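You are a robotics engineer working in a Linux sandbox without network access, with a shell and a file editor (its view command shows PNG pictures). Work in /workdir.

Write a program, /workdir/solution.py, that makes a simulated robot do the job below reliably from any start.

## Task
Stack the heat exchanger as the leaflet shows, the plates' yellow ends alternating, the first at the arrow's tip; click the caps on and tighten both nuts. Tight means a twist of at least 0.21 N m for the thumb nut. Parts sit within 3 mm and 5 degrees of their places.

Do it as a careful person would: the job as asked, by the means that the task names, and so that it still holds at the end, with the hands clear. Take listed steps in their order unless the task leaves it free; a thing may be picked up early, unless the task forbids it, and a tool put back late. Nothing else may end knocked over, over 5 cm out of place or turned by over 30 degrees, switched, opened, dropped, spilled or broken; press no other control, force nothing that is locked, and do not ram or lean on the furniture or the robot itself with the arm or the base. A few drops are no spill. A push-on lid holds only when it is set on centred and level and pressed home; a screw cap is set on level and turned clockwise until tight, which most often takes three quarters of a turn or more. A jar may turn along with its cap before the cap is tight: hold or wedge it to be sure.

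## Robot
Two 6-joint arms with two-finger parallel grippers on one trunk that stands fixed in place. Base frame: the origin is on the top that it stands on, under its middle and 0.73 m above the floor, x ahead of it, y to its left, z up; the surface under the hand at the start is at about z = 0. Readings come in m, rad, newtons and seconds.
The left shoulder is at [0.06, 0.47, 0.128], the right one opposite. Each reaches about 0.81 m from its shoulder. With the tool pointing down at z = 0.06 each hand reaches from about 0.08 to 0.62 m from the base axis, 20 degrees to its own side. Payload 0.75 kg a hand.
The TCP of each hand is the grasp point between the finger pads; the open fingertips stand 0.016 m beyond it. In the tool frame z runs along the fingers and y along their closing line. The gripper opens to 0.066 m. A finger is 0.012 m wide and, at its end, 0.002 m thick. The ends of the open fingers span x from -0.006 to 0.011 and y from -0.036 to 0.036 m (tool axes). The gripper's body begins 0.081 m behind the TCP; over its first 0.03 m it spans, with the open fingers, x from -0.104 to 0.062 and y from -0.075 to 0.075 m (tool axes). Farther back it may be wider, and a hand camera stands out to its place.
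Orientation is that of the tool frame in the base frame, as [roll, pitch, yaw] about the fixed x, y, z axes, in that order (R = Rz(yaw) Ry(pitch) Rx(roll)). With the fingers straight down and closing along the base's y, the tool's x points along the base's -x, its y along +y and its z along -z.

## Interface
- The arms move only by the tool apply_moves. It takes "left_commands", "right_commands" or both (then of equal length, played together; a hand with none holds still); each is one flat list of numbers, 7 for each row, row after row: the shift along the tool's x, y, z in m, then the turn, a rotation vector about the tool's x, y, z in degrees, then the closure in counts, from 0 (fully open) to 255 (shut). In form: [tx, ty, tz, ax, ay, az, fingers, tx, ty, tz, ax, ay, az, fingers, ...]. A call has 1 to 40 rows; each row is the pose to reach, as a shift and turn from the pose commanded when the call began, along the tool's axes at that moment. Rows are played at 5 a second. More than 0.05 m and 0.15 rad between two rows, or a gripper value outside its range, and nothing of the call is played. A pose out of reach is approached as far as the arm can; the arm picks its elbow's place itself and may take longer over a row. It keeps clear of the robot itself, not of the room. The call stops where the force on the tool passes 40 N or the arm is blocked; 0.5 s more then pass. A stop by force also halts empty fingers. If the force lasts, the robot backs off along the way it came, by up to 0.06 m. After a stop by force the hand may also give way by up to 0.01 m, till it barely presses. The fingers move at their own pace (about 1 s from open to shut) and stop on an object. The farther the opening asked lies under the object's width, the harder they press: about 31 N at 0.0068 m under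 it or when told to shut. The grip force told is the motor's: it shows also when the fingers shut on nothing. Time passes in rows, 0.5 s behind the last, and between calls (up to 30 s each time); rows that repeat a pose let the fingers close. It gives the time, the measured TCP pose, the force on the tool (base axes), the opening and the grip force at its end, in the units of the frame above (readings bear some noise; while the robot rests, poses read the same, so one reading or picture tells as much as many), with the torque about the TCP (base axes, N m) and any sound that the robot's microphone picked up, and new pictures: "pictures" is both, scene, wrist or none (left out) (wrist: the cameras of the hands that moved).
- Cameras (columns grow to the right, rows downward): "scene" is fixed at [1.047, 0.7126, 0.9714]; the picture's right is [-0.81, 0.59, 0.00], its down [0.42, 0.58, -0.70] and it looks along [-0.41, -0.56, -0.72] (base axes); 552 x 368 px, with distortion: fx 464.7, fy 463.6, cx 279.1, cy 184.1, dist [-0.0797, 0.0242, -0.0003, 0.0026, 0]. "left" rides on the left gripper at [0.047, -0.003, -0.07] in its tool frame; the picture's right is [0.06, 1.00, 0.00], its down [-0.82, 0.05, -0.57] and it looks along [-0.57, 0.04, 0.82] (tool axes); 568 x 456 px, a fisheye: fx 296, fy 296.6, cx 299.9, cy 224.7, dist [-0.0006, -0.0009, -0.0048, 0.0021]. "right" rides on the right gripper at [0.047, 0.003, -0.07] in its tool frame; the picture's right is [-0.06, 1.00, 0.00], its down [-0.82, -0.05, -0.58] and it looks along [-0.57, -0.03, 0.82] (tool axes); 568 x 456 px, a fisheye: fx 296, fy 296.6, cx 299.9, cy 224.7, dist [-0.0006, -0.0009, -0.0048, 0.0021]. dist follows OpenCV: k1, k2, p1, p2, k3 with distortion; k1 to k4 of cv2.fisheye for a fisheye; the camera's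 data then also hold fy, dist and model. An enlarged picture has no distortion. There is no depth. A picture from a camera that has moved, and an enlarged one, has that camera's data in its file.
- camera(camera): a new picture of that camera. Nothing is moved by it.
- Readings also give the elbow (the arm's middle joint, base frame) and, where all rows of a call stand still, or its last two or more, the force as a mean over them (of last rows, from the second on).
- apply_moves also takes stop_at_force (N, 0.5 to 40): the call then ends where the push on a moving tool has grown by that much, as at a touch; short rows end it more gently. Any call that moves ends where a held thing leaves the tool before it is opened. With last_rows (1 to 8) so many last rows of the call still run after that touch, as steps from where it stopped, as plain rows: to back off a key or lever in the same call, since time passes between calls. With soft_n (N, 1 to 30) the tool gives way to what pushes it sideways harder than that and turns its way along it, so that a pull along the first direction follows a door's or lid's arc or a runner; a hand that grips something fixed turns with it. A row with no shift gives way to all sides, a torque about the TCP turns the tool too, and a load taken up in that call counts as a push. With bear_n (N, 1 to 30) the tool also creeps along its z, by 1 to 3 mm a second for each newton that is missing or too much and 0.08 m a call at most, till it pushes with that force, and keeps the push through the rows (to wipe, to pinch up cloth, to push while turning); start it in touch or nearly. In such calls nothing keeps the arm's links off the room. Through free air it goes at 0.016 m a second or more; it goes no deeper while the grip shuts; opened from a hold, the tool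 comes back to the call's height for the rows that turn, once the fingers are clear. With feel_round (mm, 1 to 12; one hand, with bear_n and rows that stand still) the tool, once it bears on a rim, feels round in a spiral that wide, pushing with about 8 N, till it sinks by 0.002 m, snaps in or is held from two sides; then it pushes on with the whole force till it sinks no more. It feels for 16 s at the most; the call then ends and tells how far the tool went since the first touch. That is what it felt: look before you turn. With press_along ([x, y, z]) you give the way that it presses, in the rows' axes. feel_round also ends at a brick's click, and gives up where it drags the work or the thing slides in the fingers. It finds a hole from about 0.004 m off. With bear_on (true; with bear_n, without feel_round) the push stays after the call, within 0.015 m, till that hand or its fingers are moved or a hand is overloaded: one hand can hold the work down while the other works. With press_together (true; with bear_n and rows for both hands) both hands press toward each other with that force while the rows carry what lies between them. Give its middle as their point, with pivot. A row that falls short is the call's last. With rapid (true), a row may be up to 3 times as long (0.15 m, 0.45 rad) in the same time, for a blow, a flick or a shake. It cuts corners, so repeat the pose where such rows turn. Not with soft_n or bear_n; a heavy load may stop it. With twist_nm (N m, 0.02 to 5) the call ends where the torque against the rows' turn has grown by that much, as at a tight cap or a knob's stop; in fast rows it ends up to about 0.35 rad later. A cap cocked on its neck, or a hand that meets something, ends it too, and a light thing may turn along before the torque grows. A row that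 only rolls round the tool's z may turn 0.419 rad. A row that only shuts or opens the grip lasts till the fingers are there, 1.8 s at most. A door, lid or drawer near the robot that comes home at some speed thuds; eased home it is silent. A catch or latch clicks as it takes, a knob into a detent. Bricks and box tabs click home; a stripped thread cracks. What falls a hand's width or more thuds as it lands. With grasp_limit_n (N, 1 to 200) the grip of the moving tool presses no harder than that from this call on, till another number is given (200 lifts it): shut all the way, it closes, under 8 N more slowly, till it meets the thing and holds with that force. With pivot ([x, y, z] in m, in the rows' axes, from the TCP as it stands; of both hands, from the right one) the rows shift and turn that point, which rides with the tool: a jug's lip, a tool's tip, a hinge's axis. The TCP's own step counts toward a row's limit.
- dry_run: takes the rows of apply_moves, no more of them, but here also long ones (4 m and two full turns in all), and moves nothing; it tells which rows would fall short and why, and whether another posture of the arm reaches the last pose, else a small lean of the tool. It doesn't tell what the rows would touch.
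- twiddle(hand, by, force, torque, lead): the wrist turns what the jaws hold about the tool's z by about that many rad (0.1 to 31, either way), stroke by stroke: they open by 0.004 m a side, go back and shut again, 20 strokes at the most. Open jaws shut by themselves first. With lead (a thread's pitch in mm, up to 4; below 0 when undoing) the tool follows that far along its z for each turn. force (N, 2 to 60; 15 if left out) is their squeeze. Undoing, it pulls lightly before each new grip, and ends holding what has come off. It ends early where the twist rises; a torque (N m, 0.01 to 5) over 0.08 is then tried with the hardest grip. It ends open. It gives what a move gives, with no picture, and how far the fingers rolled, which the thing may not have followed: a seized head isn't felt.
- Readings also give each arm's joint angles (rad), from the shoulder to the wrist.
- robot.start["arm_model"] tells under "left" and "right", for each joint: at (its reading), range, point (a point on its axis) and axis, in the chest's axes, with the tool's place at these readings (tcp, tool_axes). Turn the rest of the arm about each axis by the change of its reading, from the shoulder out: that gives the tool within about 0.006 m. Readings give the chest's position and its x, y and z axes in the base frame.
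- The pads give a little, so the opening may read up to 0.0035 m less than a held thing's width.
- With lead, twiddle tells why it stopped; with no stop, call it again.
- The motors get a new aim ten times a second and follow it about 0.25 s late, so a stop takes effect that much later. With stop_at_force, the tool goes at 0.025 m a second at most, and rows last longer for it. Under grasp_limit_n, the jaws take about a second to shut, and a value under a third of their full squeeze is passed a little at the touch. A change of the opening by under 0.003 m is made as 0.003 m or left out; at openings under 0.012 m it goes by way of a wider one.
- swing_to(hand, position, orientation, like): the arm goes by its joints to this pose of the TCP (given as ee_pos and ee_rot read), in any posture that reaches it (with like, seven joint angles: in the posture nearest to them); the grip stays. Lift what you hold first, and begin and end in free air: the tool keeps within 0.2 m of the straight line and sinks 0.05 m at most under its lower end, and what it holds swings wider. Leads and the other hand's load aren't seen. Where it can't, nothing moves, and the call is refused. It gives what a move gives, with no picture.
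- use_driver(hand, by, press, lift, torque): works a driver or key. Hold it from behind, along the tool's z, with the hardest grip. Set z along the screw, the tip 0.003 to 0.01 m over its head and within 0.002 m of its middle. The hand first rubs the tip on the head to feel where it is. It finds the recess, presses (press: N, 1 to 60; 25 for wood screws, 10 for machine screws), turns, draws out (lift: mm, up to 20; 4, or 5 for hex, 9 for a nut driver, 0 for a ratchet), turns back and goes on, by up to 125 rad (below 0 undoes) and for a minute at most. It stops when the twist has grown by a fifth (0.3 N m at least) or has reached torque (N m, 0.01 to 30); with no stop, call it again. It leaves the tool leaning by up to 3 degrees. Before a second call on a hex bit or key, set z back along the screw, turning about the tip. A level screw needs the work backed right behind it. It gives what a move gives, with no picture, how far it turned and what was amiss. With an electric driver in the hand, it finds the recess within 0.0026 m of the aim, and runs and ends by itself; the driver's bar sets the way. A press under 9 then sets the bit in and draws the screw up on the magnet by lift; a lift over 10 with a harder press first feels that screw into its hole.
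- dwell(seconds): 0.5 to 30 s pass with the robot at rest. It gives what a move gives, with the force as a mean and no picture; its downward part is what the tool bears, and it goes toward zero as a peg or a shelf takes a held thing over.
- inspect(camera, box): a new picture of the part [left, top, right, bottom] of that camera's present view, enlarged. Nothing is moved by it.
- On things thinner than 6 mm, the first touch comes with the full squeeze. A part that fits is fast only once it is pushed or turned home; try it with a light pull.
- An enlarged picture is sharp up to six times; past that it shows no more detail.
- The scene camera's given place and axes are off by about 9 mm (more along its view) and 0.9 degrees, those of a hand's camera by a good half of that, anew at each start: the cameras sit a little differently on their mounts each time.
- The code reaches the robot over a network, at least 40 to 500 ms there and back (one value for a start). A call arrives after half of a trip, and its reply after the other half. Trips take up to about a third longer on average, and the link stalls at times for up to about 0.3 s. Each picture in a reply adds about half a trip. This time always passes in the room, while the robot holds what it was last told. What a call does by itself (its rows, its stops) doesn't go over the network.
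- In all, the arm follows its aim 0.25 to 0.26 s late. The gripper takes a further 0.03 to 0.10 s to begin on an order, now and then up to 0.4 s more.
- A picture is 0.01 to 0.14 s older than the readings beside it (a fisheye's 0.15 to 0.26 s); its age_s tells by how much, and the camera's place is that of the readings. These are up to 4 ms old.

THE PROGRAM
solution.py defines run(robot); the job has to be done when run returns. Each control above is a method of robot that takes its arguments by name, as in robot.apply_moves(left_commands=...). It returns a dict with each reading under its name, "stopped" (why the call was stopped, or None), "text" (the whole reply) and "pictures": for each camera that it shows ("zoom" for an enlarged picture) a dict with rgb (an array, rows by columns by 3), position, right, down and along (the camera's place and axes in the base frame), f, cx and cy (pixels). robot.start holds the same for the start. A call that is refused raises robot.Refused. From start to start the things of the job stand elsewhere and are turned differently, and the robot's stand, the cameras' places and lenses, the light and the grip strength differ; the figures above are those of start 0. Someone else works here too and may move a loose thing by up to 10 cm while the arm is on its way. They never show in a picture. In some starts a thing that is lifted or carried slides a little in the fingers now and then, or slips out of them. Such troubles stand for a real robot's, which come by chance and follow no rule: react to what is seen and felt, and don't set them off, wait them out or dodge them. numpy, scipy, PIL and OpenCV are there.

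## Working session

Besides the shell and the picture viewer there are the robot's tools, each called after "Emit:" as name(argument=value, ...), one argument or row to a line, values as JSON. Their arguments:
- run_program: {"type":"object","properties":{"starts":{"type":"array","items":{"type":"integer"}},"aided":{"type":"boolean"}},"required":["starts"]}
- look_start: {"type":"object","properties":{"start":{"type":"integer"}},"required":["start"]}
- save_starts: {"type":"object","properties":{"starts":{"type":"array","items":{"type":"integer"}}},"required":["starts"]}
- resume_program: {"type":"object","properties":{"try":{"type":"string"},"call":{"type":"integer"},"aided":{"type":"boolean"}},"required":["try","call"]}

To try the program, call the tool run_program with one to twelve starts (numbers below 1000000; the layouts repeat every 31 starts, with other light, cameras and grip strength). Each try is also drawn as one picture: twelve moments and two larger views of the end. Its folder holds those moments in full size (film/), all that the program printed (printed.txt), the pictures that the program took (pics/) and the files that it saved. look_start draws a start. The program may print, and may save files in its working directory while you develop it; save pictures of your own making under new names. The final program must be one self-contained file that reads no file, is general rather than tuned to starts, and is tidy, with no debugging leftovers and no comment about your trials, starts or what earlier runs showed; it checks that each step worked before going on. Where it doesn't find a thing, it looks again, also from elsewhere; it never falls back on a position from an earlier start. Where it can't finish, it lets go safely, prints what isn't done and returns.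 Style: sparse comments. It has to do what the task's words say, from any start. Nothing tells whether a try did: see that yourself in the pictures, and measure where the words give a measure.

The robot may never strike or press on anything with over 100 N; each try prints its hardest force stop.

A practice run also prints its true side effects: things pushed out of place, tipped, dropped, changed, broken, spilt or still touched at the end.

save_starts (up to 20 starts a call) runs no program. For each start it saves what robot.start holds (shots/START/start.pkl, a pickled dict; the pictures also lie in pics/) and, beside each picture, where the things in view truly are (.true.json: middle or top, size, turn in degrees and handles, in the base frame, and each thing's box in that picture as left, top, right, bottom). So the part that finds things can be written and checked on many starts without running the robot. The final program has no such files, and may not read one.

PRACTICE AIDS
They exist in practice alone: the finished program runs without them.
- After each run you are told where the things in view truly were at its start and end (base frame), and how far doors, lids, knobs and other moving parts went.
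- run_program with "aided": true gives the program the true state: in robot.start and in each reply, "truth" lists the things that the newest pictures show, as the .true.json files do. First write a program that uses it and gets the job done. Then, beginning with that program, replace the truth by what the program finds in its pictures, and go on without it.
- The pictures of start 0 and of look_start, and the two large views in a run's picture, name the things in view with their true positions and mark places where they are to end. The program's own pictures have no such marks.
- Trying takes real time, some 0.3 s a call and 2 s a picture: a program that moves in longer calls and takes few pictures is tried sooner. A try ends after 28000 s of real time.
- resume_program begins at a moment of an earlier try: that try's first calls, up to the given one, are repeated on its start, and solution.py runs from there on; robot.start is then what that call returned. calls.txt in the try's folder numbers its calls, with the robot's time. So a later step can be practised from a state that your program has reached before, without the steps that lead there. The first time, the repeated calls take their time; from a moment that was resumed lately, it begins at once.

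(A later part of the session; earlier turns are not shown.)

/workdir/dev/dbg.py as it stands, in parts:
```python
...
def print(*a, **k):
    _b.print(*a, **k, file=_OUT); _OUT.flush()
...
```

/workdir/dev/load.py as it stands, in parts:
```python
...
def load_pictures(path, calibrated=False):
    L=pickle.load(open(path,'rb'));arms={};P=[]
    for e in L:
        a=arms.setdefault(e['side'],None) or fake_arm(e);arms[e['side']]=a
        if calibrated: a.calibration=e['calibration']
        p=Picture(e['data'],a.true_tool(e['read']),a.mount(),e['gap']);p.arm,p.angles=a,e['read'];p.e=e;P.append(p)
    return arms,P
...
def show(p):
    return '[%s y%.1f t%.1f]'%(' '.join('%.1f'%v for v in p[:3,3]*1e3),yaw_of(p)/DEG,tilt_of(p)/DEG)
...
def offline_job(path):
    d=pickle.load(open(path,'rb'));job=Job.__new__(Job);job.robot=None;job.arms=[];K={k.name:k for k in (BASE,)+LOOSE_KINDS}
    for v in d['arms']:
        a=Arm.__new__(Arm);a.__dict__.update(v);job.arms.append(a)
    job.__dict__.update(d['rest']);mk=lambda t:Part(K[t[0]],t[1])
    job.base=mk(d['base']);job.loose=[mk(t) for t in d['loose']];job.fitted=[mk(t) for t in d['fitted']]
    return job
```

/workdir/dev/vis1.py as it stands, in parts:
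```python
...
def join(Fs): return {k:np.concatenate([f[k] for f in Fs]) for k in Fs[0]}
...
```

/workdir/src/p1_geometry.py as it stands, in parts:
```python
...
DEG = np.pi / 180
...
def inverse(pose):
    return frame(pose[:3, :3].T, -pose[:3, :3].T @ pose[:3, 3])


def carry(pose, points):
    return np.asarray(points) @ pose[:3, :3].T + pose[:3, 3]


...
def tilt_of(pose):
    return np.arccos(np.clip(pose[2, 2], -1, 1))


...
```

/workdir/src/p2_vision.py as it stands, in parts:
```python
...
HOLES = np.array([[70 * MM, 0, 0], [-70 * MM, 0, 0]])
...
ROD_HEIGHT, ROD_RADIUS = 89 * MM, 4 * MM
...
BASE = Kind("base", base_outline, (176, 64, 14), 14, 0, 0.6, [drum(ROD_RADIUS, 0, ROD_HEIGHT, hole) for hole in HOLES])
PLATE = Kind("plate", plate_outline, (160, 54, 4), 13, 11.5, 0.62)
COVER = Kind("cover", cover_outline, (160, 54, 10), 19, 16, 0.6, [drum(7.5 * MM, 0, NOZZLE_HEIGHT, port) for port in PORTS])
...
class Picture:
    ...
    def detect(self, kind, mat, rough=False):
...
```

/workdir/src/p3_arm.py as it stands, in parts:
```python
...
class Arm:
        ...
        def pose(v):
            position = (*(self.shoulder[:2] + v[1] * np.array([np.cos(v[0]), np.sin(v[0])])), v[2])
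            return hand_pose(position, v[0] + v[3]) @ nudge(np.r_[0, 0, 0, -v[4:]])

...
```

```bash
cd /workdir; cat src/p5_job.py
```

```text
# ---------------------------------------------------------------- the job

# Views over the left half of the work area: TCP, heading, lean and roll. The right hand mirrors them.
LOOKOUTS = (((0.42, 0.42, 0.17), 0, 15, 0), ((0.46, 0.42, 0.17), -90, 0, 0), ((0.46, 0.26, 0.17), -90, 0, 0),
            ((0.46, 0.12, 0.17), -90, -12, 0), ((0.43, 0.24, 0.16), -45, 0, 15), ((0.44, 0.28, 0.16), 0, 25, 0),
            ((0.43, 0.28, 0.16), 45, 0, -15), ((0.42, 0.04, 0.16), 90, 25, 0), ((0.52, 0.20, 0.16), 90, 30, 0),
            ((0.46, 0.30, 0.16), 150, -10, 0), ((0.45, 0.33, 0.16), 90, 10, 0))
PARKING = (0.38, 0.42, 0.2)
LOOSE_KINDS = (PLATE, COVER, CAP, SLEEVE, NUT)
LOOK_HEIGHT = 45 * MM
ROD_GAP = 7 * MM
TRIES = 5


class Part:
    def __init__(self, kind, pose):
        self.kind, self.pose = kind, pose

    @property
    def cloud(self):
        return carry(self.pose, self.kind.cloud)


class Grip:
    """A way to carry a part: the tool's pose in the part's frame when picking it and when placing it."""

    def __init__(self, cost, arm, part, pick, place):
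        self.cost, self.arm, self.part, self.pick, self.place = cost, arm, part, pick, place


def hold(depth, heading, lean, offset=0.0):
    """The tool in a part's frame, with the fingertips' lowest corner at that depth."""
    tips = hand_pose((0, 0, TIP_HALF * np.sin(lean) - depth), heading)
    return tips @ shift(x=-offset) @ turn(1, lean) @ shift(-TIP_X, 0, -TIP_Z)


def bite(held):
    """How far the fingertips reach under a held part's top."""
    return -carry(inverse(held), FINGERTIPS * (1, 0, 1))[:, 2].min()


class Job:
    def __init__(self, robot):
        self.robot = robot
        self.arms = [Arm(robot, "left"), Arm(robot, "right")]
        self.mat = 0.01
        self.base = None
        self.loose, self.fitted = [], []

    # ---- knowing the table

    def obstacles(self, without=None):
        clouds = [part.cloud for part in self.loose + self.fitted if part is not without]
        if self.base:
            x, y, _ = self.base.pose[:3, 3]
            leaflet = [(x - 0.13 - z / 2, y + side, z) for z in np.arange(0, 0.28, 0.02) for side in np.arange(-0.26, 0.2, 0.02)]
            clouds += [self.base.cloud, leaflet]
        return np.vstack(clouds or [[(0, 0, 0)]])

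    def park(self, arm):
        goal = hand_pose(np.multiply(PARKING, (1, arm.sign, 1)), 0)
        if np.linalg.norm(arm.tool[:3, 3] - goal[:3, 3]) > 0.06:
            arm.travel(goal, self.obstacles(), margin=30 * MM)

    def take_turn(self, arm):
        """Gets the other arm out of the way."""
        self.park(self.arms[self.arms.index(arm) - 1])

    def tour(self, arm):
        self.take_turn(arm)
        for position, heading, lean, roll in LOOKOUTS:
            goal = hand_pose(np.multiply(position, (1, arm.sign, 1)), arm.sign * heading * DEG, lean * DEG, arm.sign * roll * DEG)
            arm.travel(arm.within_reach(goal), self.obstacles())
            yield arm.look()

    def survey(self):
        for arm in self.arms:
            arm.regain_command()
        pictures = [picture for arm in self.arms for picture in self.tour(arm)]
        views = [(picture, kind, inverse(picture.pose) @ sighting.pose) for picture in pictures
                 for kind in (BASE, PLATE, COVER) for sighting in picture.detect(kind, self.mat, rough=True)]
        self.mat = calibrate(self.arms, views)
        for picture in pictures:
            picture.tool = picture.arm.true_tool(picture.angles)
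            picture.pose = picture.tool @ picture.arm.mount()
        bases = [picture.pose @ local for picture, kind, local in views if kind is BASE]
        if len(bases) < 2:
            raise Trouble("the base wasn't found")
        self.base = Part(BASE, consensus(bases))
        self.base.pose[2, 3] = self.mat + BASE.rest
        self.take_stock(pictures)
        for arm in self.arms:
            self.take_turn(arm)
            self.overlook(arm, self.base.pose[:3, 3], 0.135)
            spread = np.r_[3 * MM, 3 * MM, 0.7 * MM, 0.15 * DEG, 0.15 * DEG, 0.3 * DEG]
            sighting = arm.look().fit(base_outline, self.base.pose, spread, 2.5 * MM)
            print(f"   base {np.round(difference(self.base.pose, sighting.pose) * 1e3, 1)} s{sighting.score:.2f} v{sighting.share:.2f}")  # DBG
            if sighting.score < BASE.least_score:
                raise Trouble("the base isn't where it was surveyed")
            arm.aim_off = sighting.pose @ inverse(self.base.pose)

    def overlook(self, arm, spot, height):
        """Brings the camera over a spot, leaning toward the hand's own side."""
        goal = hand_pose((spot[0], spot[1] + arm.sign * 10 * MM, height + TIP_Z), arm.sign * 90 * DEG, 24 * DEG)
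        arm.travel(arm.within_reach(goal), self.obstacles(), margin=10 * MM)

    def take_stock(self, pictures):
        """Lists the loose parts that at least two of the pictures agree on."""
        self.loose = []
        for kind in LOOSE_KINDS:
            poses = [sighting.pose for picture in pictures for sighting in self.loose_in(picture, kind)]
            while poses:
                group = [pose for pose in poses if apart(pose, poses[0]) < 10 * MM]
                poses = [pose for pose in poses if apart(pose, poses[0]) >= 10 * MM]
                print(f"   stock {kind.name} {show(consensus(group))} x{len(group)}")  # DBG
                if len(group) > 1:
                    self.loose.append(Part(kind, consensus(group)))

    def loose_in(self, picture, kind):
        return [sighting for sighting in picture.detect(kind, self.mat)
                if BASE.solid.distance(carry(inverse(self.base.pose), sighting.pose[:3, 3]) * (1, 1, 0) - 5 * MM * Z) > 0
                and -3 * MM < sighting.pose[2, 3] - self.mat - kind.height < 25 * MM]

    def refresh(self, picture, target):
        """Brings the list of loose parts up to date with a close view."""
        seen = []
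        for part in list(self.loose):
            in_view = picture.shows(part.cloud).mean()
            if part is target or in_view > 0.7 and apart(part.pose, picture.pose) < 0.17:
                sighting = picture.locate(part.kind, part.pose)
                if sighting:
                    print(f"   refresh {part.kind.name} {show(part.pose)} -> {show(sighting.pose)} s{sighting.score:.2f} v{sighting.share:.2f}")  # DBG2
                    part.pose = sighting.pose
                    seen.append(part)
                elif part is target:
                    self.loose.remove(part)
        for kind in LOOSE_KINDS:
            for sighting in self.loose_in(picture, kind):
                if all(apart(sighting.pose, part.pose) > 0.7 * kind.width for part in self.loose if part.kind is kind):
                    print(f"   new {kind.name} {show(sighting.pose)} s{sighting.score:.2f}")  # DBG
                    self.loose.append(Part(kind, sighting.pose))

    # ---- planning

    def strain(self, arm, tool, lift, gap, obstacles):
        """How awkward it is to come down to the pose from that high; infinite if it can't be done."""
        if not (arm.reaches(tool, FAR_REACH) and arm.reaches(raised(tool, lift), FAR_REACH)):
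            return np.inf
        room = hand_clearance(tool, gap, obstacles)
        if room < 1 * MM:
            return np.inf
        stretch = max(arm.stretch(tool), arm.stretch(raised(tool, lift)))
        return max(stretch - 0.58, 0) / MM + 3 * max(7 - room / MM, 0) + 2 * abs(arm.solve(tool)[5]) ** 2

    def grips(self, parts, seat, lift, arms=None):
        """The best grip for each part that can be brought to the seat."""
        kind, best = parts[0].kind, {}
        headings = np.arange(0, 360, 15 if kind.round else 180) * DEG
        offsets = [0] if kind.round else [0, 10 * MM, 20 * MM]
        around = {part: self.obstacles(without=part) for part in parts}
        at_seat = np.vstack([part.cloud for part in self.fitted] + [self.base.cloud, around[parts[0]]])
        release = raised(seat, max(kind.depth - kind.height, 0) + 1.5 * MM)
        lift -= release[2, 3] - seat[2, 3]
        for arm, lean, offset in itertools.product(arms or self.arms, np.arange(0, 44, 4) * DEG, offsets):
            holds = [hold(kind.depth, heading, lean, offset) for heading in headings]
            placing = np.array([self.strain(arm, release @ h, lift, kind.width + 4 * MM, at_seat) for h in holds])
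            if np.isinf(placing).all():
                continue
            for part in parts:
                depth = min(kind.depth, part.pose[2, 3] - self.mat - 0.5 * MM)
                holds = [hold(depth, heading, lean, offset) for heading in headings]
                picking = np.array([self.strain(arm, part.pose @ h, 25 * MM, kind.width + 10 * MM, around[part]) for h in holds])
                i, j = (np.argmin(picking + placing),) * 2 if kind is PLATE else (picking.argmin(), placing.argmin())
                cost = picking[i] + placing[j] + 0.7 * lean / DEG + 0.6 * offset / MM
                if cost < (best[part].cost if part in best else np.inf):
                    best[part] = Grip(cost, arm, part, holds[i], holds[j])
        return best

    def plate_seat(self, layer):
        return self.base.pose @ level((0, 0, (layer + 1) * PLATE.height), layer % 2 * np.pi)

    def lift_over_rods(self, kind, seat):
        return self.base.pose[2, 3] + ROD_HEIGHT + kind.height + ROD_GAP - seat[2, 3]

    def choose_plate(self, layer):
        """The grip for this layer that leaves the easiest work for the later ones."""
        plates = [part for part in self.loose if part.kind is PLATE]
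        if not plates:
            return None
        seats = [self.plate_seat(k) for k in range(layer, min(layer + len(plates), PLATES))]
        options = [self.grips(plates, seat, self.lift_over_rods(PLATE, seat)) for seat in seats]
        costs = [[option[plate].cost * (1 - 0.01 * k) if plate in option else 1e3 * (1 + (k == 0)) for plate in plates]
                 for k, option in enumerate(options)]
        return options[0].get(plates[linear_sum_assignment(costs)[1][0]])

    # ---- handling

    def pick(self, grip):
        """Takes the part and lifts it a little. Gives its pose in the tool's frame."""
        arm, part, kind = grip.arm, grip.part, grip.part.kind
        self.take_turn(arm)
        arm.set_gap(min(kind.width + 12 * MM, OPEN_GAP))
        planned = part.pose
        arm.travel(arm.within_reach(raised(planned @ grip.pick, LOOK_HEIGHT)), self.obstacles())
        self.refresh(arm.look(), part)
        if part not in self.loose or apart(part.pose, planned) > 8 * MM:
            raise Trouble(f"the {kind.name} is no longer where it was")
        arm.move(raised(part.pose @ grip.pick, kind.depth + 4 * MM))
        sighting = self.close_look(arm, kind, part.pose).locate(kind, part.pose)
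        if not sighting or apart(sighting.pose, part.pose) > 4 * MM:
            raise Trouble(f"the {kind.name} is no longer where it was")
        print(f"   before grip {show(part.pose)} -> {show(sighting.pose)} s{sighting.score:.2f} v{sighting.share:.2f}")  # DBG
        part.pose = sighting.pose
        goal = part.pose @ grip.pick
        arm.move(goal, speed=0.04)
        arm.settle(goal, 1.2 * MM, rise=1.2 * MM)
        arm.set_gap(0)
        print(f"   gripped gap {arm.gap * 1e3:.1f} force {arm.force} off {np.round(difference(goal, arm.tool) * 1e3, 1)}")  # DBG
        if abs(arm.gap - kind.width + 1.5 * MM) > 3.5 * MM:
            raise Trouble(f"the fingers missed the {kind.name}")
        self.loose.remove(part)
        arm.move(raised(goal, 15 * MM), speed=0.05)
        return inverse(grip.place)

    def close_look(self, arm, kind, pose):
        return arm.look(pose[:3, 3] - kind.height / 3 * Z, 28 * MM) if kind.round else arm.look()

    def in_hand(self, arm, kind, guess):
        picture = self.close_look(arm, kind, arm.tool @ guess)
        sighting = picture.locate(kind, picture.tool @ guess)
        if not sighting:
            raise Trouble(f"the {kind.name} isn't seen in the fingers")
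        held = inverse(picture.tool) @ sighting.pose
        print(f"   in hand {np.round(difference(guess, held) * 1e3, 1)} s{sighting.score:.2f} v{sighting.share:.2f} bite {bite(held) * 1e3:.1f} gap {arm.gap * 1e3:.1f} force {arm.force}")  # DBG
        return held

    def thread_on(self, grip, held, seat):
        """Brings a plate or the cover over the rods, lowers it along them and lets go."""
        arm, kind = grip.arm, grip.part.kind
        above = arm.aim_off @ raised(seat, self.lift_over_rods(kind, seat))
        arm.travel(arm.within_reach(raised(above, 6 * MM) @ inverse(held)), self.obstacles(), carry(held, kind.cloud))
        for _ in range(TRIES):
            held = self.in_hand(arm, kind, held)
            arm.move(above @ inverse(held))
            arm.settle(above @ inverse(held), 0.7 * MM, carry(held, HOLES))
            print(f"   hover {np.round((carry(arm.tool @ held, HOLES) - carry(above, HOLES)) * 1e3, 1).tolist()}")  # DBG
            arm.move(raised(above, -ROD_GAP - 8 * MM) @ inverse(held), speed=0.02, learn=False)
            held = self.in_hand(arm, kind, held)
            sunk = carry(above, HOLES)[:, 2] - carry(arm.tool @ held, HOLES)[:, 2] - ROD_GAP
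            print(f"   entered {np.round((carry(arm.tool @ held, HOLES) - carry(above, HOLES)) * 1e3, 1).tolist()}")  # DBG
            if sunk.min() > 2.5 * MM:
                break
            arm.move(raised(arm.tool, ROD_GAP + 12 * MM))
        else:
            raise Trouble(f"the {kind.name} doesn't go onto the rods")
        for _ in range(8):
            height = (arm.tool @ held)[2, 3] - (arm.aim_off @ seat)[2, 3]
            lowest = max(bite(held) - kind.height, 0) + 1.5 * MM
            if height < lowest + 3 * MM:
                break
            arm.move(arm.aim_off @ raised(seat, max(lowest, height - 40 * MM)) @ inverse(held), speed=0.04, learn=False)
            held = self.in_hand(arm, kind, held)
        else:
            raise Trouble(f"the {kind.name} sticks on the rods")
        arm.set_gap(OPEN_GAP)
        arm.move(raised(arm.tool, 35 * MM))
        sighting = arm.look().locate(kind, arm.aim_off @ seat)
        print(f"   placed {sighting and np.round(difference(arm.aim_off @ seat, sighting.pose) * 1e3, 1)} {sighting and sighting.score}")  # DBG
        self.fitted.append(Part(kind, seat))

    def stack_plate(self, layer):
        grip = self.choose_plate(layer)
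        print(f"layer {layer}: {grip.arm.side} cost {grip.cost:.0f} {show(grip.part.pose)} lean {180 - tilt_of(grip.pick) / DEG:.0f}")  # DBG
        self.thread_on(grip, self.pick(grip), self.plate_seat(layer))

    def best_grip(self, kind, seat, lift):
        parts = [part for part in self.loose if part.kind is kind]
        grip = min(self.grips(parts, seat, lift).values(), key=lambda grip: grip.cost)
        print(f"{kind.name}: {grip.arm.side} cost {grip.cost:.0f} {show(grip.part.pose)} lean {180 - tilt_of(grip.pick) / DEG:.0f} headings {yaw_of(grip.part.pose @ grip.pick) / DEG:.0f} {yaw_of(seat @ grip.place) / DEG:.0f}")  # DBG
        return grip

    def stack_cover(self):
        seat = raised(self.base.pose, PLATES * PLATE.height + COVER.height)
        grip = self.best_grip(COVER, seat, self.lift_over_rods(COVER, seat))
        self.thread_on(grip, self.pick(grip), seat)


def consensus(poses):
    """The level pose in the middle of several sightings."""
    yaws = np.array([yaw_of(pose) for pose in poses])
    yaw = yaws[np.abs(wrap(yaws[:, None] - yaws)).sum(1).argmin()]
    return level(np.median([pose[:3, 3] for pose in poses], axis=0), yaw)
```

```bash
cd /workdir; cat dev/build.py dev/dbg.py dev/e7.py dev/load.py dev/t2.py dev/mont.py
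```

```text
import sys,glob,re
mode=sys.argv[1]; extra=sys.argv[2:]
src=''.join(open(f).read() for f in sorted(glob.glob('/workdir/src/p*.py')))
lines=src.split('\n')
if mode=='final': lines=[l for l in lines if '# DBG' not in l]
elif mode=='dbg': lines=[l for l in lines if '# DBG2' not in l]
src='\n'.join(lines).rstrip()+'\n'
if mode!='final': src+='\n'+open('/workdir/dev/dbg.py').read()
for f in extra: src+='\n'+open('/workdir/dev/'+f).read()
open('/workdir/solution.py','w').write(src)
compile(src,'solution.py','exec'); print(len(src.split('\n')),'lines')
import pickle as _pk, os as _os, time as _time
np.set_printoptions(precision=2, suppress=True, linewidth=220)
_LOG = []
def debug_picture(p):
    _LOG.append(dict(data=p.data, tool=p.tool, pose=p.pose, gap=p.gap, side=p.arm.side, angles=p.angles, given=p.arm.given_mount, shoulder=p.arm.shoulder, calibration=p.arm.calibration.copy(), read=p.arm.angles.copy(), t=p.arm.reply.get('time_s')))
    p.index = len(_LOG) - 1
def debug_save():
    _pk.dump(_LOG, open('log.pkl', 'wb'))
def show(p):
    return '[%s y%.1f t%.1f]'%(' '.join('%.1f'%v for v in p[:3,3]*1e3),yaw_of(p)/DEG,tilt_of(p)/DEG)
_KINDS = {k.name: k for k in (BASE,) + LOOSE_KINDS}
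class _Counter:
    def __init__(s, robot): s._r, s.n = robot, 0; s.start, s.Refused = robot.start, robot.Refused
    def __getattr__(s, name):
        f = getattr(s._r, name)
        def g(**k):
            s.n += 1
            return f(**k)
        return g
def save_state(job, tag):
    def part(p): return (p.kind.name, p.pose)
    arms = [{k: v for k, v in a.__dict__.items() if k != 'robot'} for a in job.arms]
    rest = {k: v for k, v in job.__dict__.items() if k not in ('robot', 'arms', 'base', 'loose', 'fitted')}
    _pk.dump(dict(arms=arms, base=part(job.base), loose=[part(p) for p in job.loose], fitted=[part(p) for p in job.fitted], rest=rest), open(f'state_{tag}.pkl', 'wb'))
    print(f'## state {tag} at call {job.robot.n} t={max(a.reply["time_s"] for a in job.arms)}')
def load_state(robot, path):
    d = _pk.load(open(path, 'rb')); job = Job.__new__(Job); job.robot = robot; job.arms = []
    for v in d['arms']:
        a = Arm.__new__(Arm); a.__dict__.update(v); a.robot = robot; job.arms.append(a)
    job.__dict__.update(d['rest']); mk = lambda t: Part(_KINDS[t[0]], t[1])
    job.base = mk(d['base']); job.loose = [mk(t) for t in d['loose']]; job.fitted = [mk(t) for t in d['fitted']]
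    return job
import builtins as _b
_OUT = open('out.txt', 'w')
def print(*a, **k):
    _b.print(*a, **k, file=_OUT); _OUT.flush()
def debug_reply(arm):
    extra = [l for l in arm.reply['text'].split('\n') if l and not l.startswith(('left_', 'right_', 'time_s', 'chest', 'left joints', 'right joints'))]
    if extra: print('   reply:', ' / '.join(extra)[:600])
def run(robot):
    import traceback
    job=Job(_Counter(robot))
    try:
        t=_time.time();job.survey();print('survey',_time.time()-t,_time.process_time());save_state(job,'survey')
        for k in range(9):
            t=_time.time();job.stack_plate(k);print('took',_time.time()-t,_time.process_time());save_state(job,f'p{k}')
        job.stack_cover();save_state(job,'cover')
        cover=job.fitted[-1]
        arm=job.arms[0]
        cover.pose=arm.look().locate(COVER,cover.pose).pose;print('cover',show(cover.pose))
        seats=[level(carry(cover.pose,p+CAP.height*Z)) for p in PORTS]
        for s in seats: print(show(s));job.best_grip(CAP,s,25*MM)
        seat=seats[0];grip=job.best_grip(CAP,seat,25*MM);arm=grip.arm
        held=job.pick(grip);save_state(job,'cap_held')
        above=raised(seat,NOZZLE_HEIGHT+6*MM)
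        arm.travel(raised(above,10*MM)@inverse(held),job.obstacles(),carry(held,CAP.cloud))
        held=job.in_hand(arm,CAP,held)
        p=arm.look();p.screens=[(CAP.solid,p.tool@held)];s=p.fit(cover_outline,cover.pose,np.r_[3 * MM, 3 * MM, 0.7 * MM, 0.15 * DEG, 0.15 * DEG, 0.3 * DEG],2.5*MM)
        print('cover now',difference(cover.pose,s.pose)*1e3,s.score,s.share)
        c=s.pose@inverse(cover.pose);seat=c@seat;above=c@above
        arm.move(above@inverse(held));arm.settle(above@inverse(held),.5*MM,held[None,:3,3])
        arm.look(seat[:3,3],.04)
        arm.move(raised(seat,14*MM)@inverse(held),speed=.02,learn=False)
        for k in range(25):
            arm.play([raised(arm.command,-1.5*MM)]*2)
            print(k,'cap',((arm.tool@held)[:3,3]-seat[:3,3])*1e3,'cmd-z %.1f'%((arm.command[2,3]-arm.forward(arm.angles)[2,3])*1e3),'F',arm.force,'gap',arm.gap)
            if k%4==3: job.in_hand(arm,CAP,held)
            if arm.force[2]>28: break
    except Exception: print(traceback.format_exc()); _b.print(traceback.format_exc()[-200:])
    debug_save()
import sys,pickle,time,glob
import numpy as np
_src=''.join(open(f).read() for f in sorted(glob.glob('/workdir/src/p*.py')))
exec('\n'.join(l for l in _src.split('\n') if '# DBG2' not in l))
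np.set_printoptions(precision=2,suppress=True,linewidth=220)
def fake_arm(e):
    a=Arm.__new__(Arm);a.side=e['side'];a.sign=1 if a.side=='left' else -1;a.shoulder=e['shoulder'];a.given_mount=e['given'];a.calibration=np.zeros(len(CALIBRATION_SPREAD));return a
def load_pictures(path, calibrated=False):
    L=pickle.load(open(path,'rb'));arms={};P=[]
    for e in L:
        a=arms.setdefault(e['side'],None) or fake_arm(e);arms[e['side']]=a
        if calibrated: a.calibration=e['calibration']
        p=Picture(e['data'],a.true_tool(e['read']),a.mount(),e['gap']);p.arm,p.angles=a,e['read'];p.e=e;P.append(p)
    return arms,P
def repose(p):
    p.tool=p.arm.true_tool(p.angles);p.pose=p.tool@p.arm.mount()
def show(p):
    return '[%s y%.1f t%.1f]'%(' '.join('%.1f'%v for v in p[:3,3]*1e3),yaw_of(p)/DEG,tilt_of(p)/DEG)
def overlay(p,items,scale=2,dots=True):
    im=cv2.resize(p.rgb,None,fx=scale,fy=scale,interpolation=cv2.INTER_CUBIC)
    for shape,pose in items:
        o=shape(carry(inverse(pose),p.pose[:3,3]),False);w=carry(pose,o[:,:3]);seen=p.shows(w,fingers=shape is not finger_outline)
        for q,s in zip(p.pixels(w),seen):
            if np.isfinite(q).all() and np.abs(q).max()<5000: cv2.circle(im,(int(round((q[0]+.5)*scale-.5)),int(round((q[1]+.5)*scale-.5))),1 if scale>2 else 0,(0,255,0) if s else (255,0,255),-1)
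    return im
def save(im,name='/tmp/m.png'): cv2.imwrite(name,im[...,::-1])
def debug_reply(a): pass
def debug_picture(p): pass
def offline_job(path):
    d=pickle.load(open(path,'rb'));job=Job.__new__(Job);job.robot=None;job.arms=[];K={k.name:k for k in (BASE,)+LOOSE_KINDS}
    for v in d['arms']:
        a=Arm.__new__(Arm);a.__dict__.update(v);job.arms.append(a)
    job.__dict__.update(d['rest']);mk=lambda t:Part(K[t[0]],t[1])
    job.base=mk(d['base']);job.loose=[mk(t) for t in d['loose']];job.fitted=[mk(t) for t in d['fitted']]
    return job
exec(open('/workdir/dev/load.py').read())
st=sys.argv[1]
arms,P=load_pictures(f'/workdir/runs/011_start{st}/log.pkl')
P=[p for p in P if p.fisheye]
t=time.time();views=[]
for p in P:
    for k in (PLATE,BASE,COVER):
        for s in p.detect(k,.012,True): views.append((p,k,inverse(p.pose)@s.pose))
print('detect',time.time()-t,len(views));t=time.time()
mat=calibrate(list(arms.values()),views);print('cal',time.time()-t)
for i,p in enumerate(P):
    repose(p)
    print(i,p.arm.side,' | '.join('%s%s s%.2f v%.2f'%(k.name[:2],show(s.pose),s.score,s.share) for k in (PLATE,BASE,COVER,CAP,SLEEVE,NUT) for s in p.detect(k,mat)))
pickle.dump({s:a.calibration for s,a in arms.items()},open(f'/tmp/cal{st}.pkl','wb'))
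import sys
from PIL import Image, ImageDraw
def mont(files,out,cols=2,scale=1.0):
    ims=[Image.open(f).convert('RGB') for f in files]
    ims=[i.resize((int(i.width*scale),int(i.height*scale)),Image.LANCZOS) for i in ims]
    w=max(i.width for i in ims);h=max(i.height for i in ims)
    rows=(len(ims)+cols-1)//cols
    W=Image.new('RGB',(w*cols,h*rows))
    d=ImageDraw.Draw(W)
    for k,i in enumerate(ims):
        W.paste(i,(w*(k%cols),h*(k//cols))); d.text((w*(k%cols)+3,h*(k//cols)+3),files[k].split('/')[-1],fill=(255,0,255))
    W.save(out)
if __name__=='__main__':
    mont(sys.argv[3:],'/tmp/m.png',int(sys.argv[1]),float(sys.argv[2]))
```

```bash
cd /workdir; ls runs/018_start0 runs/018_start0/film; cat runs/018_start0/out.txt | tail -50; cat runs/018_start3/out.txt | tail -30
```

```text
runs/018_start0:
calls.txt
film
film.png
log.pkl
out.txt
pics
printed.txt
solution.py
state_p0.pkl
state_survey.pkl

runs/018_start0/film:
00_0s.png
01_14s.png
02_35s.png
03_53s.png
04_64s.png
05_79s.png
06_106s.png
07_158s.png
08_184s.png
09_207s.png
10_244s.png
11_259s.png
   stock cap [562.1 322.6 29.5 y0.0 t0.0] x9
   stock cap [623.1 378.1 29.6 y0.0 t0.0] x6
   stock cap [622.5 322.4 29.5 y-0.0 t0.0] x7
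   stock cap [562.0 267.3 29.5 y0.0 t0.0] x8
   stock sleeve [563.5 -269.9 37.7 y0.0 t0.0] x7
   stock sleeve [564.1 -214.6 37.8 y-0.0 t0.0] x5
   stock nut [625.7 -330.5 25.8 y0.0 t0.0] x6
   stock nut [563.1 -329.9 25.8 y0.0 t0.0] x5
   base [-0.   0.1 -0.   1.2  0.6 -0.2] s0.90 v1.00
   base [ 0.3 -0.4 -0.6  0.3 -0.4 -1.9] s0.88 v0.98
survey 200.78661918640137 47.474940922
## state survey at call 54 t=164.7
layer 0: left cost 36 [426.7 437.0 25.2 y179.7 t0.0] lean 12
   before grip [426.4 437.6 25.7 y179.7 t0.3] -> [426.2 437.7 25.7 y179.8 t0.3] s0.94 v1.00
   gripped gap 53.1 force [0.68 0.09 5.63] off [ 0.8 -0.2  1.   2.8 -2.9 -1.4]
   in hand [-0.9 -0.1  0.8 -0.3 -0.1 -0.2] s1.00 v1.00 bite 12.3 gap 53.1 force [-1.17  2.32 -0.01]
   hover [[-0.7, -0.1, -2.5], [-0.4, -0.1, -2.0]]
   in hand [-0.   0.  -0.  -0.1 -0.  -0.1] s1.00 v1.00 bite 12.3 gap 53.1 force [ 3.98 -4.44  0.59]
   entered [[-0.2, -0.2, -14.7], [0.4, -0.2, -14.8]]
   in hand [ 0.  -0.  -0.   0.2  0.   0.1] s1.00 v1.00 bite 12.3 gap 53.1 force [ 0.25 -0.57  0.66]
   in hand [-0.  -0.  -0.  -0.4 -0.2 -0. ] s0.99 v1.00 bite 12.3 gap 53.1 force [-0.05  0.47  5.38]
   placed [-0.6  0.1 -0.8 -1.8  1.5 -0.8] 0.9931972789115646
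took 61.66820240020752 52.087192778
## state p0 at call 76 t=208.2
layer 1: right cost 42 [422.6 -299.7 24.9 y179.6 t0.0] lean 24
   before grip [422.2 -299.8 24.9 y179.5 t0.5] -> [421.7 -300.1 25.1 y179.5 t0.4] s1.00 v1.00
   gripped gap 53.1 force [ 4.47  1.93 -0.3 ] off [ 0.9  0.7  1.4 -5.8  0.7  5.8]
   in hand [-1.1  0.1  0.8  2.3  2.8  2.3] s1.00 v0.97 bite 12.3 gap 53.1 force [0.3  0.58 0.73]
   hover [[0.2, -0.6, -2.7], [-0.3, -0.6, -2.1]]
   in hand [-0.  -0.   0.   0.1 -3.9 -0. ] s1.00 v0.97 bite 12.3 gap 53.1 force [0.45 0.76 1.1 ]
   entered [[-0.7, 0.2, -17.2], [0.0, 0.2, -17.4]]
   in hand [ 0.  -0.  -0.   0.4  0.3 -0.1] s1.00 v0.97 bite 12.3 gap 53.1 force [ 0.45 -0.16  0.91]
   in hand [ 0.   0.  -0.   0.1  0.1  0. ] s1.00 v0.97 bite 12.3 gap 53.1 force [-2.03 -3.82 14.06]
   in hand [ 0.   0.  -0.  -0.2 -0.  -0.1] s1.00 v0.97 bite 12.3 gap 53.1 force [4.07 5.05 6.37]
   in hand [-0. -0.  0. -0. -0.  0.] s1.00 v0.97 bite 12.3 gap 53.1 force [ 4.24  3.62 11.  ]
   in hand [-0.   0.   0.   0.1  0.2 -0. ] s1.00 v0.97 bite 12.3 gap 53.1 force [-3.42 -4.98  4.26]
   in hand [ 0.  -0.  -0.  -0.   0.1  0. ] s1.00 v0.97 bite 12.3 gap 53.1 force [-1.42 -3.58 12.65]
   in hand [-0.  -0.   0.   0.  -0.1 -0. ] s1.00 v0.97 bite 12.3 gap 53.1 force [-6.2  -8.69  5.47]
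   in hand [ 0.   0.  -0.  -0.2 -0.   0. ] s1.00 v0.97 bite 12.3 gap 53.1 force [-3.5  -5.51 10.98]
Traceback (most recent call last):
  File "solution.py", line 1156, in run
    t=_time.time();job.stack_plate(k);print('took',_time.time()-t,_time.process_time());save_state(job,f'p{k}')
                   ~~~~~~~~~~~~~~~^^^
  File "solution.py", line 1090, in stack_plate
    self.thread_on(grip, self.pick(grip), self.plate_seat(layer))
    ~~~~~~~~~~~~~~^^^^^^^^^^^^^^^^^^^^^^^^^^^^^^^^^^^^^^^^^^^^^^^
  File "solution.py", line 1080, in thread_on
    raise Trouble(f"the {kind.name} sticks on the rods")
<run_path>.Trouble: the plate sticks on the rods

   base [ 0.1 -0.2 -0.   0.5 -0.8  0.4] s0.88 v1.00
   base [-0.3 -0.1 -0.  -0.4 -1.3 -2.1] s0.91 v1.00
survey 209.99866843223572 51.523416066
## state survey at call 54 t=176.2
layer 0: right cost 43 [412.6 -384.4 24.1 y-1.2 t0.0] lean 20
   before grip [411.4 -384.7 23.5 y-1.2 t0.3] -> [411.1 -384.9 23.4 y-1.2 t0.1] s1.00 v1.00
   gripped gap 53.0 force [ 0.79 -0.3   4.76] off [ 1.   0.2  0.5  2.7 -1.1  2.7]
   in hand [ 0.8  0.2  0.1  1.9  0.3 -0.1] s1.00 v1.00 bite 11.6 gap 53.0 force [-0.58 -1.06 -0.41]
   hover [[0.5, -0.5, -1.0], [0.5, -0.5, -1.4]]
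   in hand [ 0.  -0.  -0.   0.2  3.7 -0.2] s1.00 v1.00 bite 11.6 gap 53.0 force [4.74 5.46 0.64]
   entered [[-0.1, 0.2, -12.6], [-0.2, 0.2, -12.6]]
   in hand [ 0.  -0.  -0.   0.3 -0.  -0. ] s1.00 v1.00 bite 11.6 gap 53.0 force [0.88 0.84 1.18]
   in hand [-0.  -0.  -0.  -0.2 -0.1 -0. ] s1.00 v1.00 bite 11.6 gap 53.0 force [ 0.2  -0.75 14.84]
   in hand [ 0.   0.   0.  -0.1 -0.2  0.1] s1.00 v1.00 bite 11.6 gap 53.0 force [-1.58 -2.62 11.31]
   in hand [-0.  -0.   0.   0.1 -0.3  0. ] s1.00 v1.00 bite 11.6 gap 53.0 force [-1.94 -2.64 10.29]
   in hand [-0.   0.  -0.  -0.1 -0.   0. ] s1.00 v1.00 bite 11.6 gap 53.0 force [-2.03 -2.79 10.18]
   in hand [-0.   0.  -0.  -0.3 -0.1  0. ] s1.00 v1.00 bite 11.6 gap 53.0 force [-1.9  -2.82 10.49]
   in hand [-0.  -0.   0.   0.3 -0.3  0. ] s1.00 v1.00 bite 11.6 gap 53.0 force [-1.61 -2.62 10.41]
   in hand [ 0.  -0.  -0.  -0.  -0.4 -0.1] s1.00 v1.00 bite 11.6 gap 53.0 force [ 1.94  2.9  16.2 ]
Traceback (most recent call last):
  File "solution.py", line 1156, in run
    t=_time.time();job.stack_plate(k);print('took',_time.time()-t,_time.process_time());save_state(job,f'p{k}')
                   ~~~~~~~~~~~~~~~^^^
  File "solution.py", line 1090, in stack_plate
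    self.thread_on(grip, self.pick(grip), self.plate_seat(layer))
    ~~~~~~~~~~~~~~^^^^^^^^^^^^^^^^^^^^^^^^^^^^^^^^^^^^^^^^^^^^^^^
  File "solution.py", line 1080, in thread_on
    raise Trouble(f"the {kind.name} sticks on the rods")
<run_path>.Trouble: the plate sticks on the rods
```

View /workdir/start0/pics/000_scene.png

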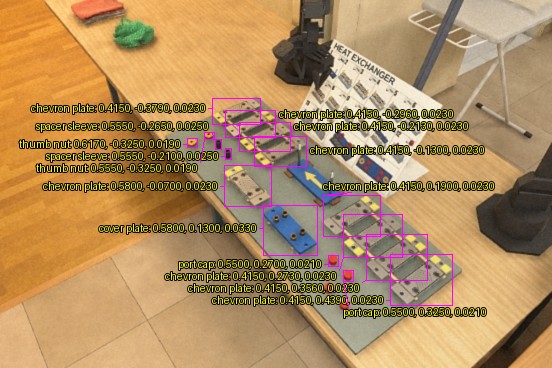

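```bash
cd /workdir; python3 -c "
from PIL import Image
for s in (0,3):
    import glob
    f=sorted(glob.glob(f'runs/018_start{s}/film/*'))[-1];print(Image.open(f).size, Image.open(f'runs/018_start{s}/film.png').size)
"; python3 dev/mont.py 2 1.0 runs/018_start0/film/11_259s.png $(ls runs/018_start3/film/11*)
```

```text
(640, 400) (1280, 1000)
(640, 400) (1280, 1000)
```

View /workdir/runs/018_start0/film.png

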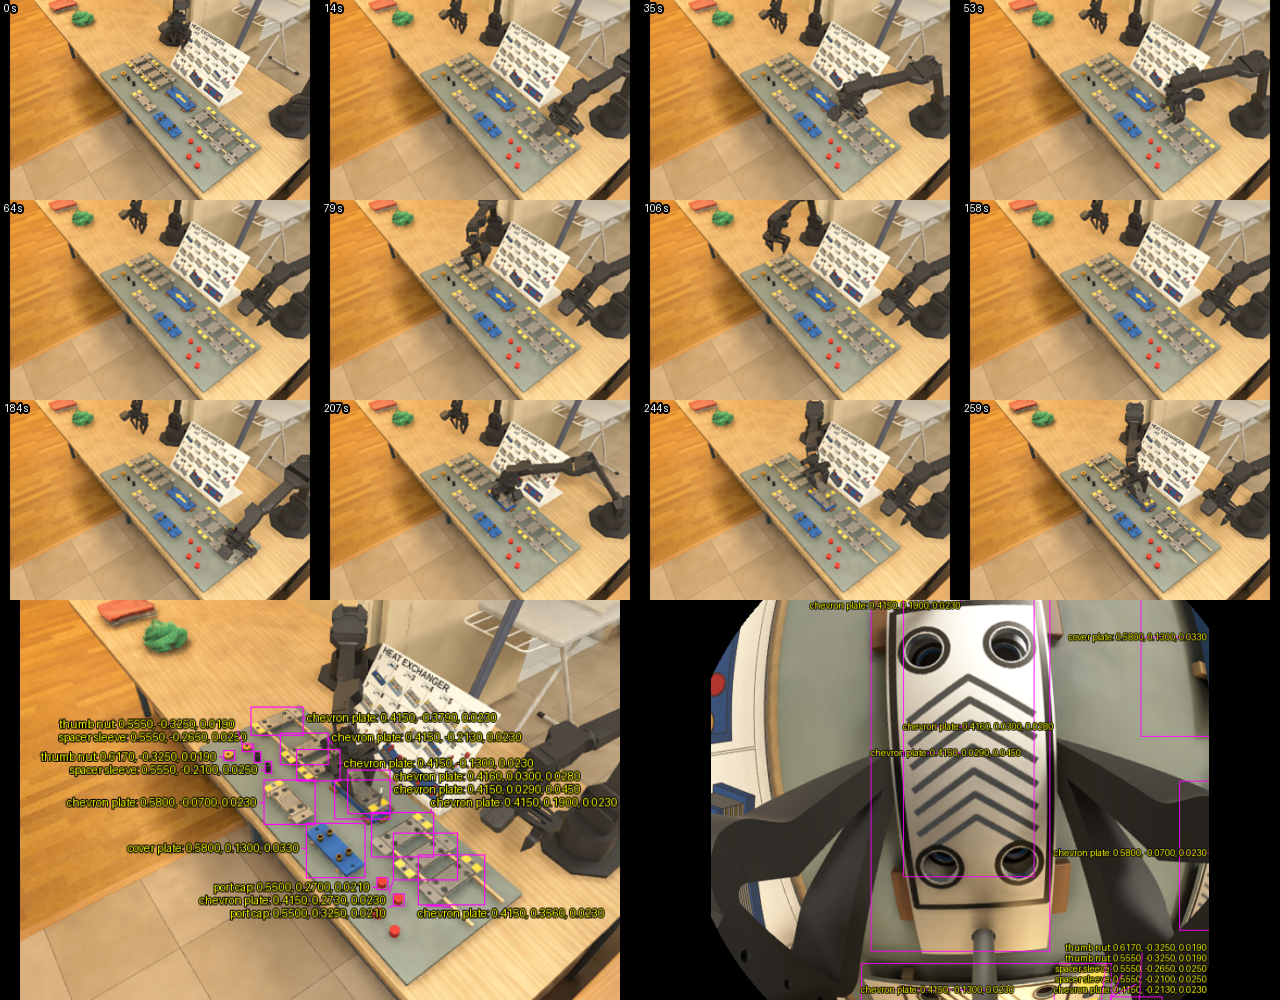

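```bash
cd /workdir; cat > /tmp/a.py <<'E'
exec(open('/workdir/dev/load.py').read())
for run in ['018_start0','018_start3','018_start6','012_start0']:
    try: job=offline_job(f'/workdir/runs/{run}/state_survey.pkl')
    except Exception as e: print(run,e); continue
    L=pickle.load(open(f'/workdir/runs/{run}/log.pkl','rb'))
    tips=carry(job.base.pose,HOLES+ROD_HEIGHT*Z)
    print(run)
    for i,e in enumerate(L):
        loc=carry(inverse(e['tool']),tips)*1e3
        j=np.argmin(loc[:,0])
        if loc[j,2]<-70 and abs(loc[j,1])<20: print(i,e['side'],'lean %.0f'%(180-tilt_of(e['tool'])/DEG),loc[j],loc[1-j])
E
python3 /tmp/a.py
```

```text
018_start0
29 left lean 12 [-46.87   0.54 -83.94] [ 90.2    0.61 -55.46]
36 right lean 24 [-29.95   0.21 -84.41] [ 97.88  -0.02 -27.32]
37 right lean 24 [-29.5    0.48 -84.39] [ 98.05  -0.18 -26.67]
38 right lean 24 [-28.86   0.69 -84.11] [ 98.69   0.08 -26.39]
39 right lean 24 [-28.77   0.78 -84.19] [ 99.17   0.14 -27.35]
40 right lean 24 [-28.44   0.55 -84.29] [ 99.28  -0.53 -26.95]
41 right lean 24 [-28.6    0.49 -84.24] [ 99.23  -0.49 -27.15]
42 right lean 24 [-28.6    0.49 -84.24] [ 99.23  -0.49 -27.15]
018_start3
29 right lean 20 [-36.3   -0.29 -83.85] [ 95.61  -0.88 -36.95]
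30 right lean 20 [-36.23  -0.29 -83.95] [ 95.58  -0.89 -36.79]
31 right lean 20 [-36.23  -0.29 -83.95] [ 95.58  -0.89 -36.79]
32 right lean 20 [-36.27  -0.29 -83.86] [ 95.55  -0.89 -36.7 ]
33 right lean 20 [-36.27  -0.29 -83.86] [ 95.55  -0.89 -36.7 ]
34 right lean 20 [-36.36  -0.39 -83.89] [ 95.46  -0.99 -36.73]
35 right lean 20 [-36.4   -0.29 -83.87] [ 95.36  -0.89 -36.57]
018_start6
29 left lean 12 [-52.01   6.91 -79.71] [ 85.71   5.19 -54.6 ]
36 right lean 24 [-28.86  -0.05 -82.89] [ 98.97  -0.65 -25.82]
37 right lean 24 [-28.95   0.12 -82.94] [ 98.89  -0.61 -25.87]
38 right lean 24 [-28.95   0.02 -82.94] [ 98.89  -0.71 -25.87]
39 right lean 24 [-28.99   0.02 -82.85] [ 98.85  -0.71 -25.78]
40 right lean 24 [-28.99   0.02 -82.85] [ 98.85  -0.71 -25.78]
41 right lean 24 [-28.83   0.02 -82.91] [ 98.9   -0.71 -25.58]
42 right lean 24 [-28.92  -0.08 -82.95] [ 98.8   -0.81 -25.62]
012_start0
29 left lean 12 [-45.79  -0.91 -81.4 ] [ 90.98  -0.68 -51.5 ]
39 left lean 12 [-47.62   0.36 -76.99] [ 89.48   0.73 -48.64]
49 left lean 12 [-47.62  -0.75 -73.65] [ 89.4    0.12 -44.94]
59 right lean 24 [-30.66  -0.58 -79.93] [ 97.14   0.17 -22.78]
79 right lean 24 [-32.93  -1.06 -72.4 ] [ 95.09  -0.86 -15.74]
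```

```bash
cd /workdir; cat > /tmp/a.py <<'E'
exec(open('/workdir/dev/load.py').read())
for run in ['018_start5','018_start3','018_start0','018_start6']:
    arms,P=load_pictures(f'/workdir/runs/{run}/log.pkl')
    P=P[:22]
    views=[(i,k.name,inverse(p.pose)@s.pose) for i,p in enumerate(P) for k in (BASE,PLATE,COVER) for s in p.detect(k,.01,True)]
    pickle.dump(views,open(f'/tmp/views_{run}.pkl','wb'))
    if run=='018_start5':
        for i,p in enumerate(P): print(i,p.arm.side,' '.join(k[:2]+show(p.pose@l) for j,k,l in views if j==i))
E
python3 /tmp/a.py; head -20 runs/018_start5/out.txt
```

```text
0 left pl[419.3 435.0 27.3 y177.8 t3.1] pl[416.1 351.9 30.5 y177.7 t1.4] pl[413.0 268.9 33.5 y-2.2 t1.7]
1 left pl[418.4 434.5 28.2 y177.7 t1.2] pl[415.1 351.5 30.5 y177.6 t1.2]
2 left ba[406.7 26.3 37.4 y87.5 t1.2] pl[416.5 267.8 29.3 y-2.4 t1.1] pl[413.0 184.9 31.9 y177.5 t1.3]
3 left ba[412.9 26.1 34.2 y-92.4 t1.6] co[582.2 119.8 36.9 y87.6 t1.6]
4 left pl[414.9 269.9 28.3 y-2.4 t1.8] pl[411.6 186.8 30.5 y177.6 t1.3] co[574.7 119.7 34.3 y87.5 t1.7]
5 left pl[417.7 269.2 28.9 y-2.0 t2.7] pl[420.5 352.2 25.1 y178.0 t2.9] pl[414.8 186.2 33.0 y177.9 t2.0] pl[423.5 435.1 21.3 y177.9 t2.6]
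6 left pl[414.6 274.6 29.8 y-2.1 t2.0] pl[411.9 191.5 30.9 y178.1 t0.9] co[575.7 125.1 38.4 y87.9 t1.3]
7 left ba[413.9 30.3 31.8 y-91.9 t1.8] pl[419.1 190.4 28.0 y178.1 t1.4]
8 left ba[409.1 29.7 27.1 y-90.2 t3.5] pl[418.7 276.7 26.8 y-1.6 t2.2] co[579.9 129.2 38.7 y88.2 t2.8]
9 left pl[409.9 268.6 30.1 y-2.4 t1.9] pl[413.3 351.8 27.8 y177.6 t1.9] pl[406.5 185.4 32.6 y177.6 t1.8]
10 left pl[418.5 438.9 27.4 y177.9 t1.6] pl[415.4 356.0 29.1 y177.8 t2.1] pl[412.2 273.0 30.4 y-2.1 t0.7]
11 right pl[408.6 -377.2 23.9 y-0.2 t2.5]
12 right pl[413.3 -374.0 23.2 y-0.4 t1.9]
13 right pl[411.6 -296.2 21.7 y179.9 t2.7] pl[412.3 -130.1 24.4 y0.1 t2.8] pl[412.0 -213.3 23.3 y-0.2 t2.3]
14 right ba[412.9 27.2 24.5 y-89.7 t2.1] pl[413.2 -132.8 23.2 y0.3 t2.5] pl[578.4 -71.9 16.0 y-89.6 t2.7]
15 right pl[411.8 -220.9 20.3 y-1.0 t2.9] pl[410.6 -304.1 19.7 y179.0 t2.3]
16 right pl[408.2 -299.1 25.3 y-179.7 t3.5] pl[407.8 -215.9 27.4 y0.3 t3.0] pl[408.5 -382.2 23.2 y0.2 t3.7]
17 right pl[407.4 -299.0 19.1 y179.7 t3.4] pl[407.9 -215.7 19.7 y-0.3 t2.7] pl[574.9 -72.3 13.2 y-90.1 t3.2]
18 right ba[406.9 26.6 21.2 y-89.6 t2.9] pl[408.2 -133.6 20.2 y0.4 t3.3]
19 right pl[407.3 -128.9 29.5 y0.7 t2.7] pl[409.1 -295.1 24.2 y-179.5 t3.3]
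20 right pl[404.5 -375.7 21.4 y-0.3 t3.2] pl[405.2 -209.6 26.1 y-0.2 t3.2] pl[404.8 -292.7 23.5 y179.7 t3.5] pl[405.5 -126.3 28.4 y-0.2 t3.2]
21 right pl[405.5 -293.1 24.0 y-180.0 t3.6] pl[405.4 -376.1 21.5 y-0.1 t4.2]
   fingers [-2.8  2.3 -4.2 -1.1 11.   0.9] 0.92
   fingers [-2.1 -3.   4.2  2.   8.7  2.3] 0.93
   calibration left [ 82.2   2.9  -4.4  19.3  10.8 -43.3   0.7  -8.5   0.9   2.1  -2.6  -4.8   2.1  -1.7   4.1  -1. ]
   calibration right [-78.3   3.8  -8.1 -39.4 -29.6  15.9  -2.   -6.7  -1.4   1.7   2.   -0.3  -4.6  -9.3   8.7   0.6]
   57 views, 11 landmarks, misfit 0.18 69.50 mat 0.0123
   stock plate [415.4 470.5 25.0 y-175.2 t0.0] x4
   stock plate [422.5 387.9 25.3 y-175.1 t0.0] x7
   stock plate [429.6 305.0 25.2 y4.9 t0.0] x8
   stock plate [436.8 222.2 25.7 y-175.1 t0.0] x7
   stock plate [624.0 -23.0 25.7 y-85.1 t0.0] x1
   stock plate [429.3 -414.2 25.7 y-5.2 t0.0] x6
   stock plate [436.7 -331.5 25.0 y174.9 t0.0] x7
   stock plate [444.0 -248.5 25.6 y-5.2 t0.0] x5
   stock plate [451.6 -166.0 24.9 y-5.1 t0.0] x4
   stock plate [622.5 -120.5 24.2 y-95.0 t0.0] x2
   stock cover [607.1 176.4 30.8 y94.7 t0.0] x4
   stock cover [641.6 81.1 29.6 y84.8 t0.0] x1
   stock cap [615.8 428.9 29.9 y0.0 t0.0] x7
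   stock cap [620.4 373.7 29.9 y-0.0 t0.0] x7
   stock cap [560.4 368.9 30.0 y0.0 t0.0] x7
```

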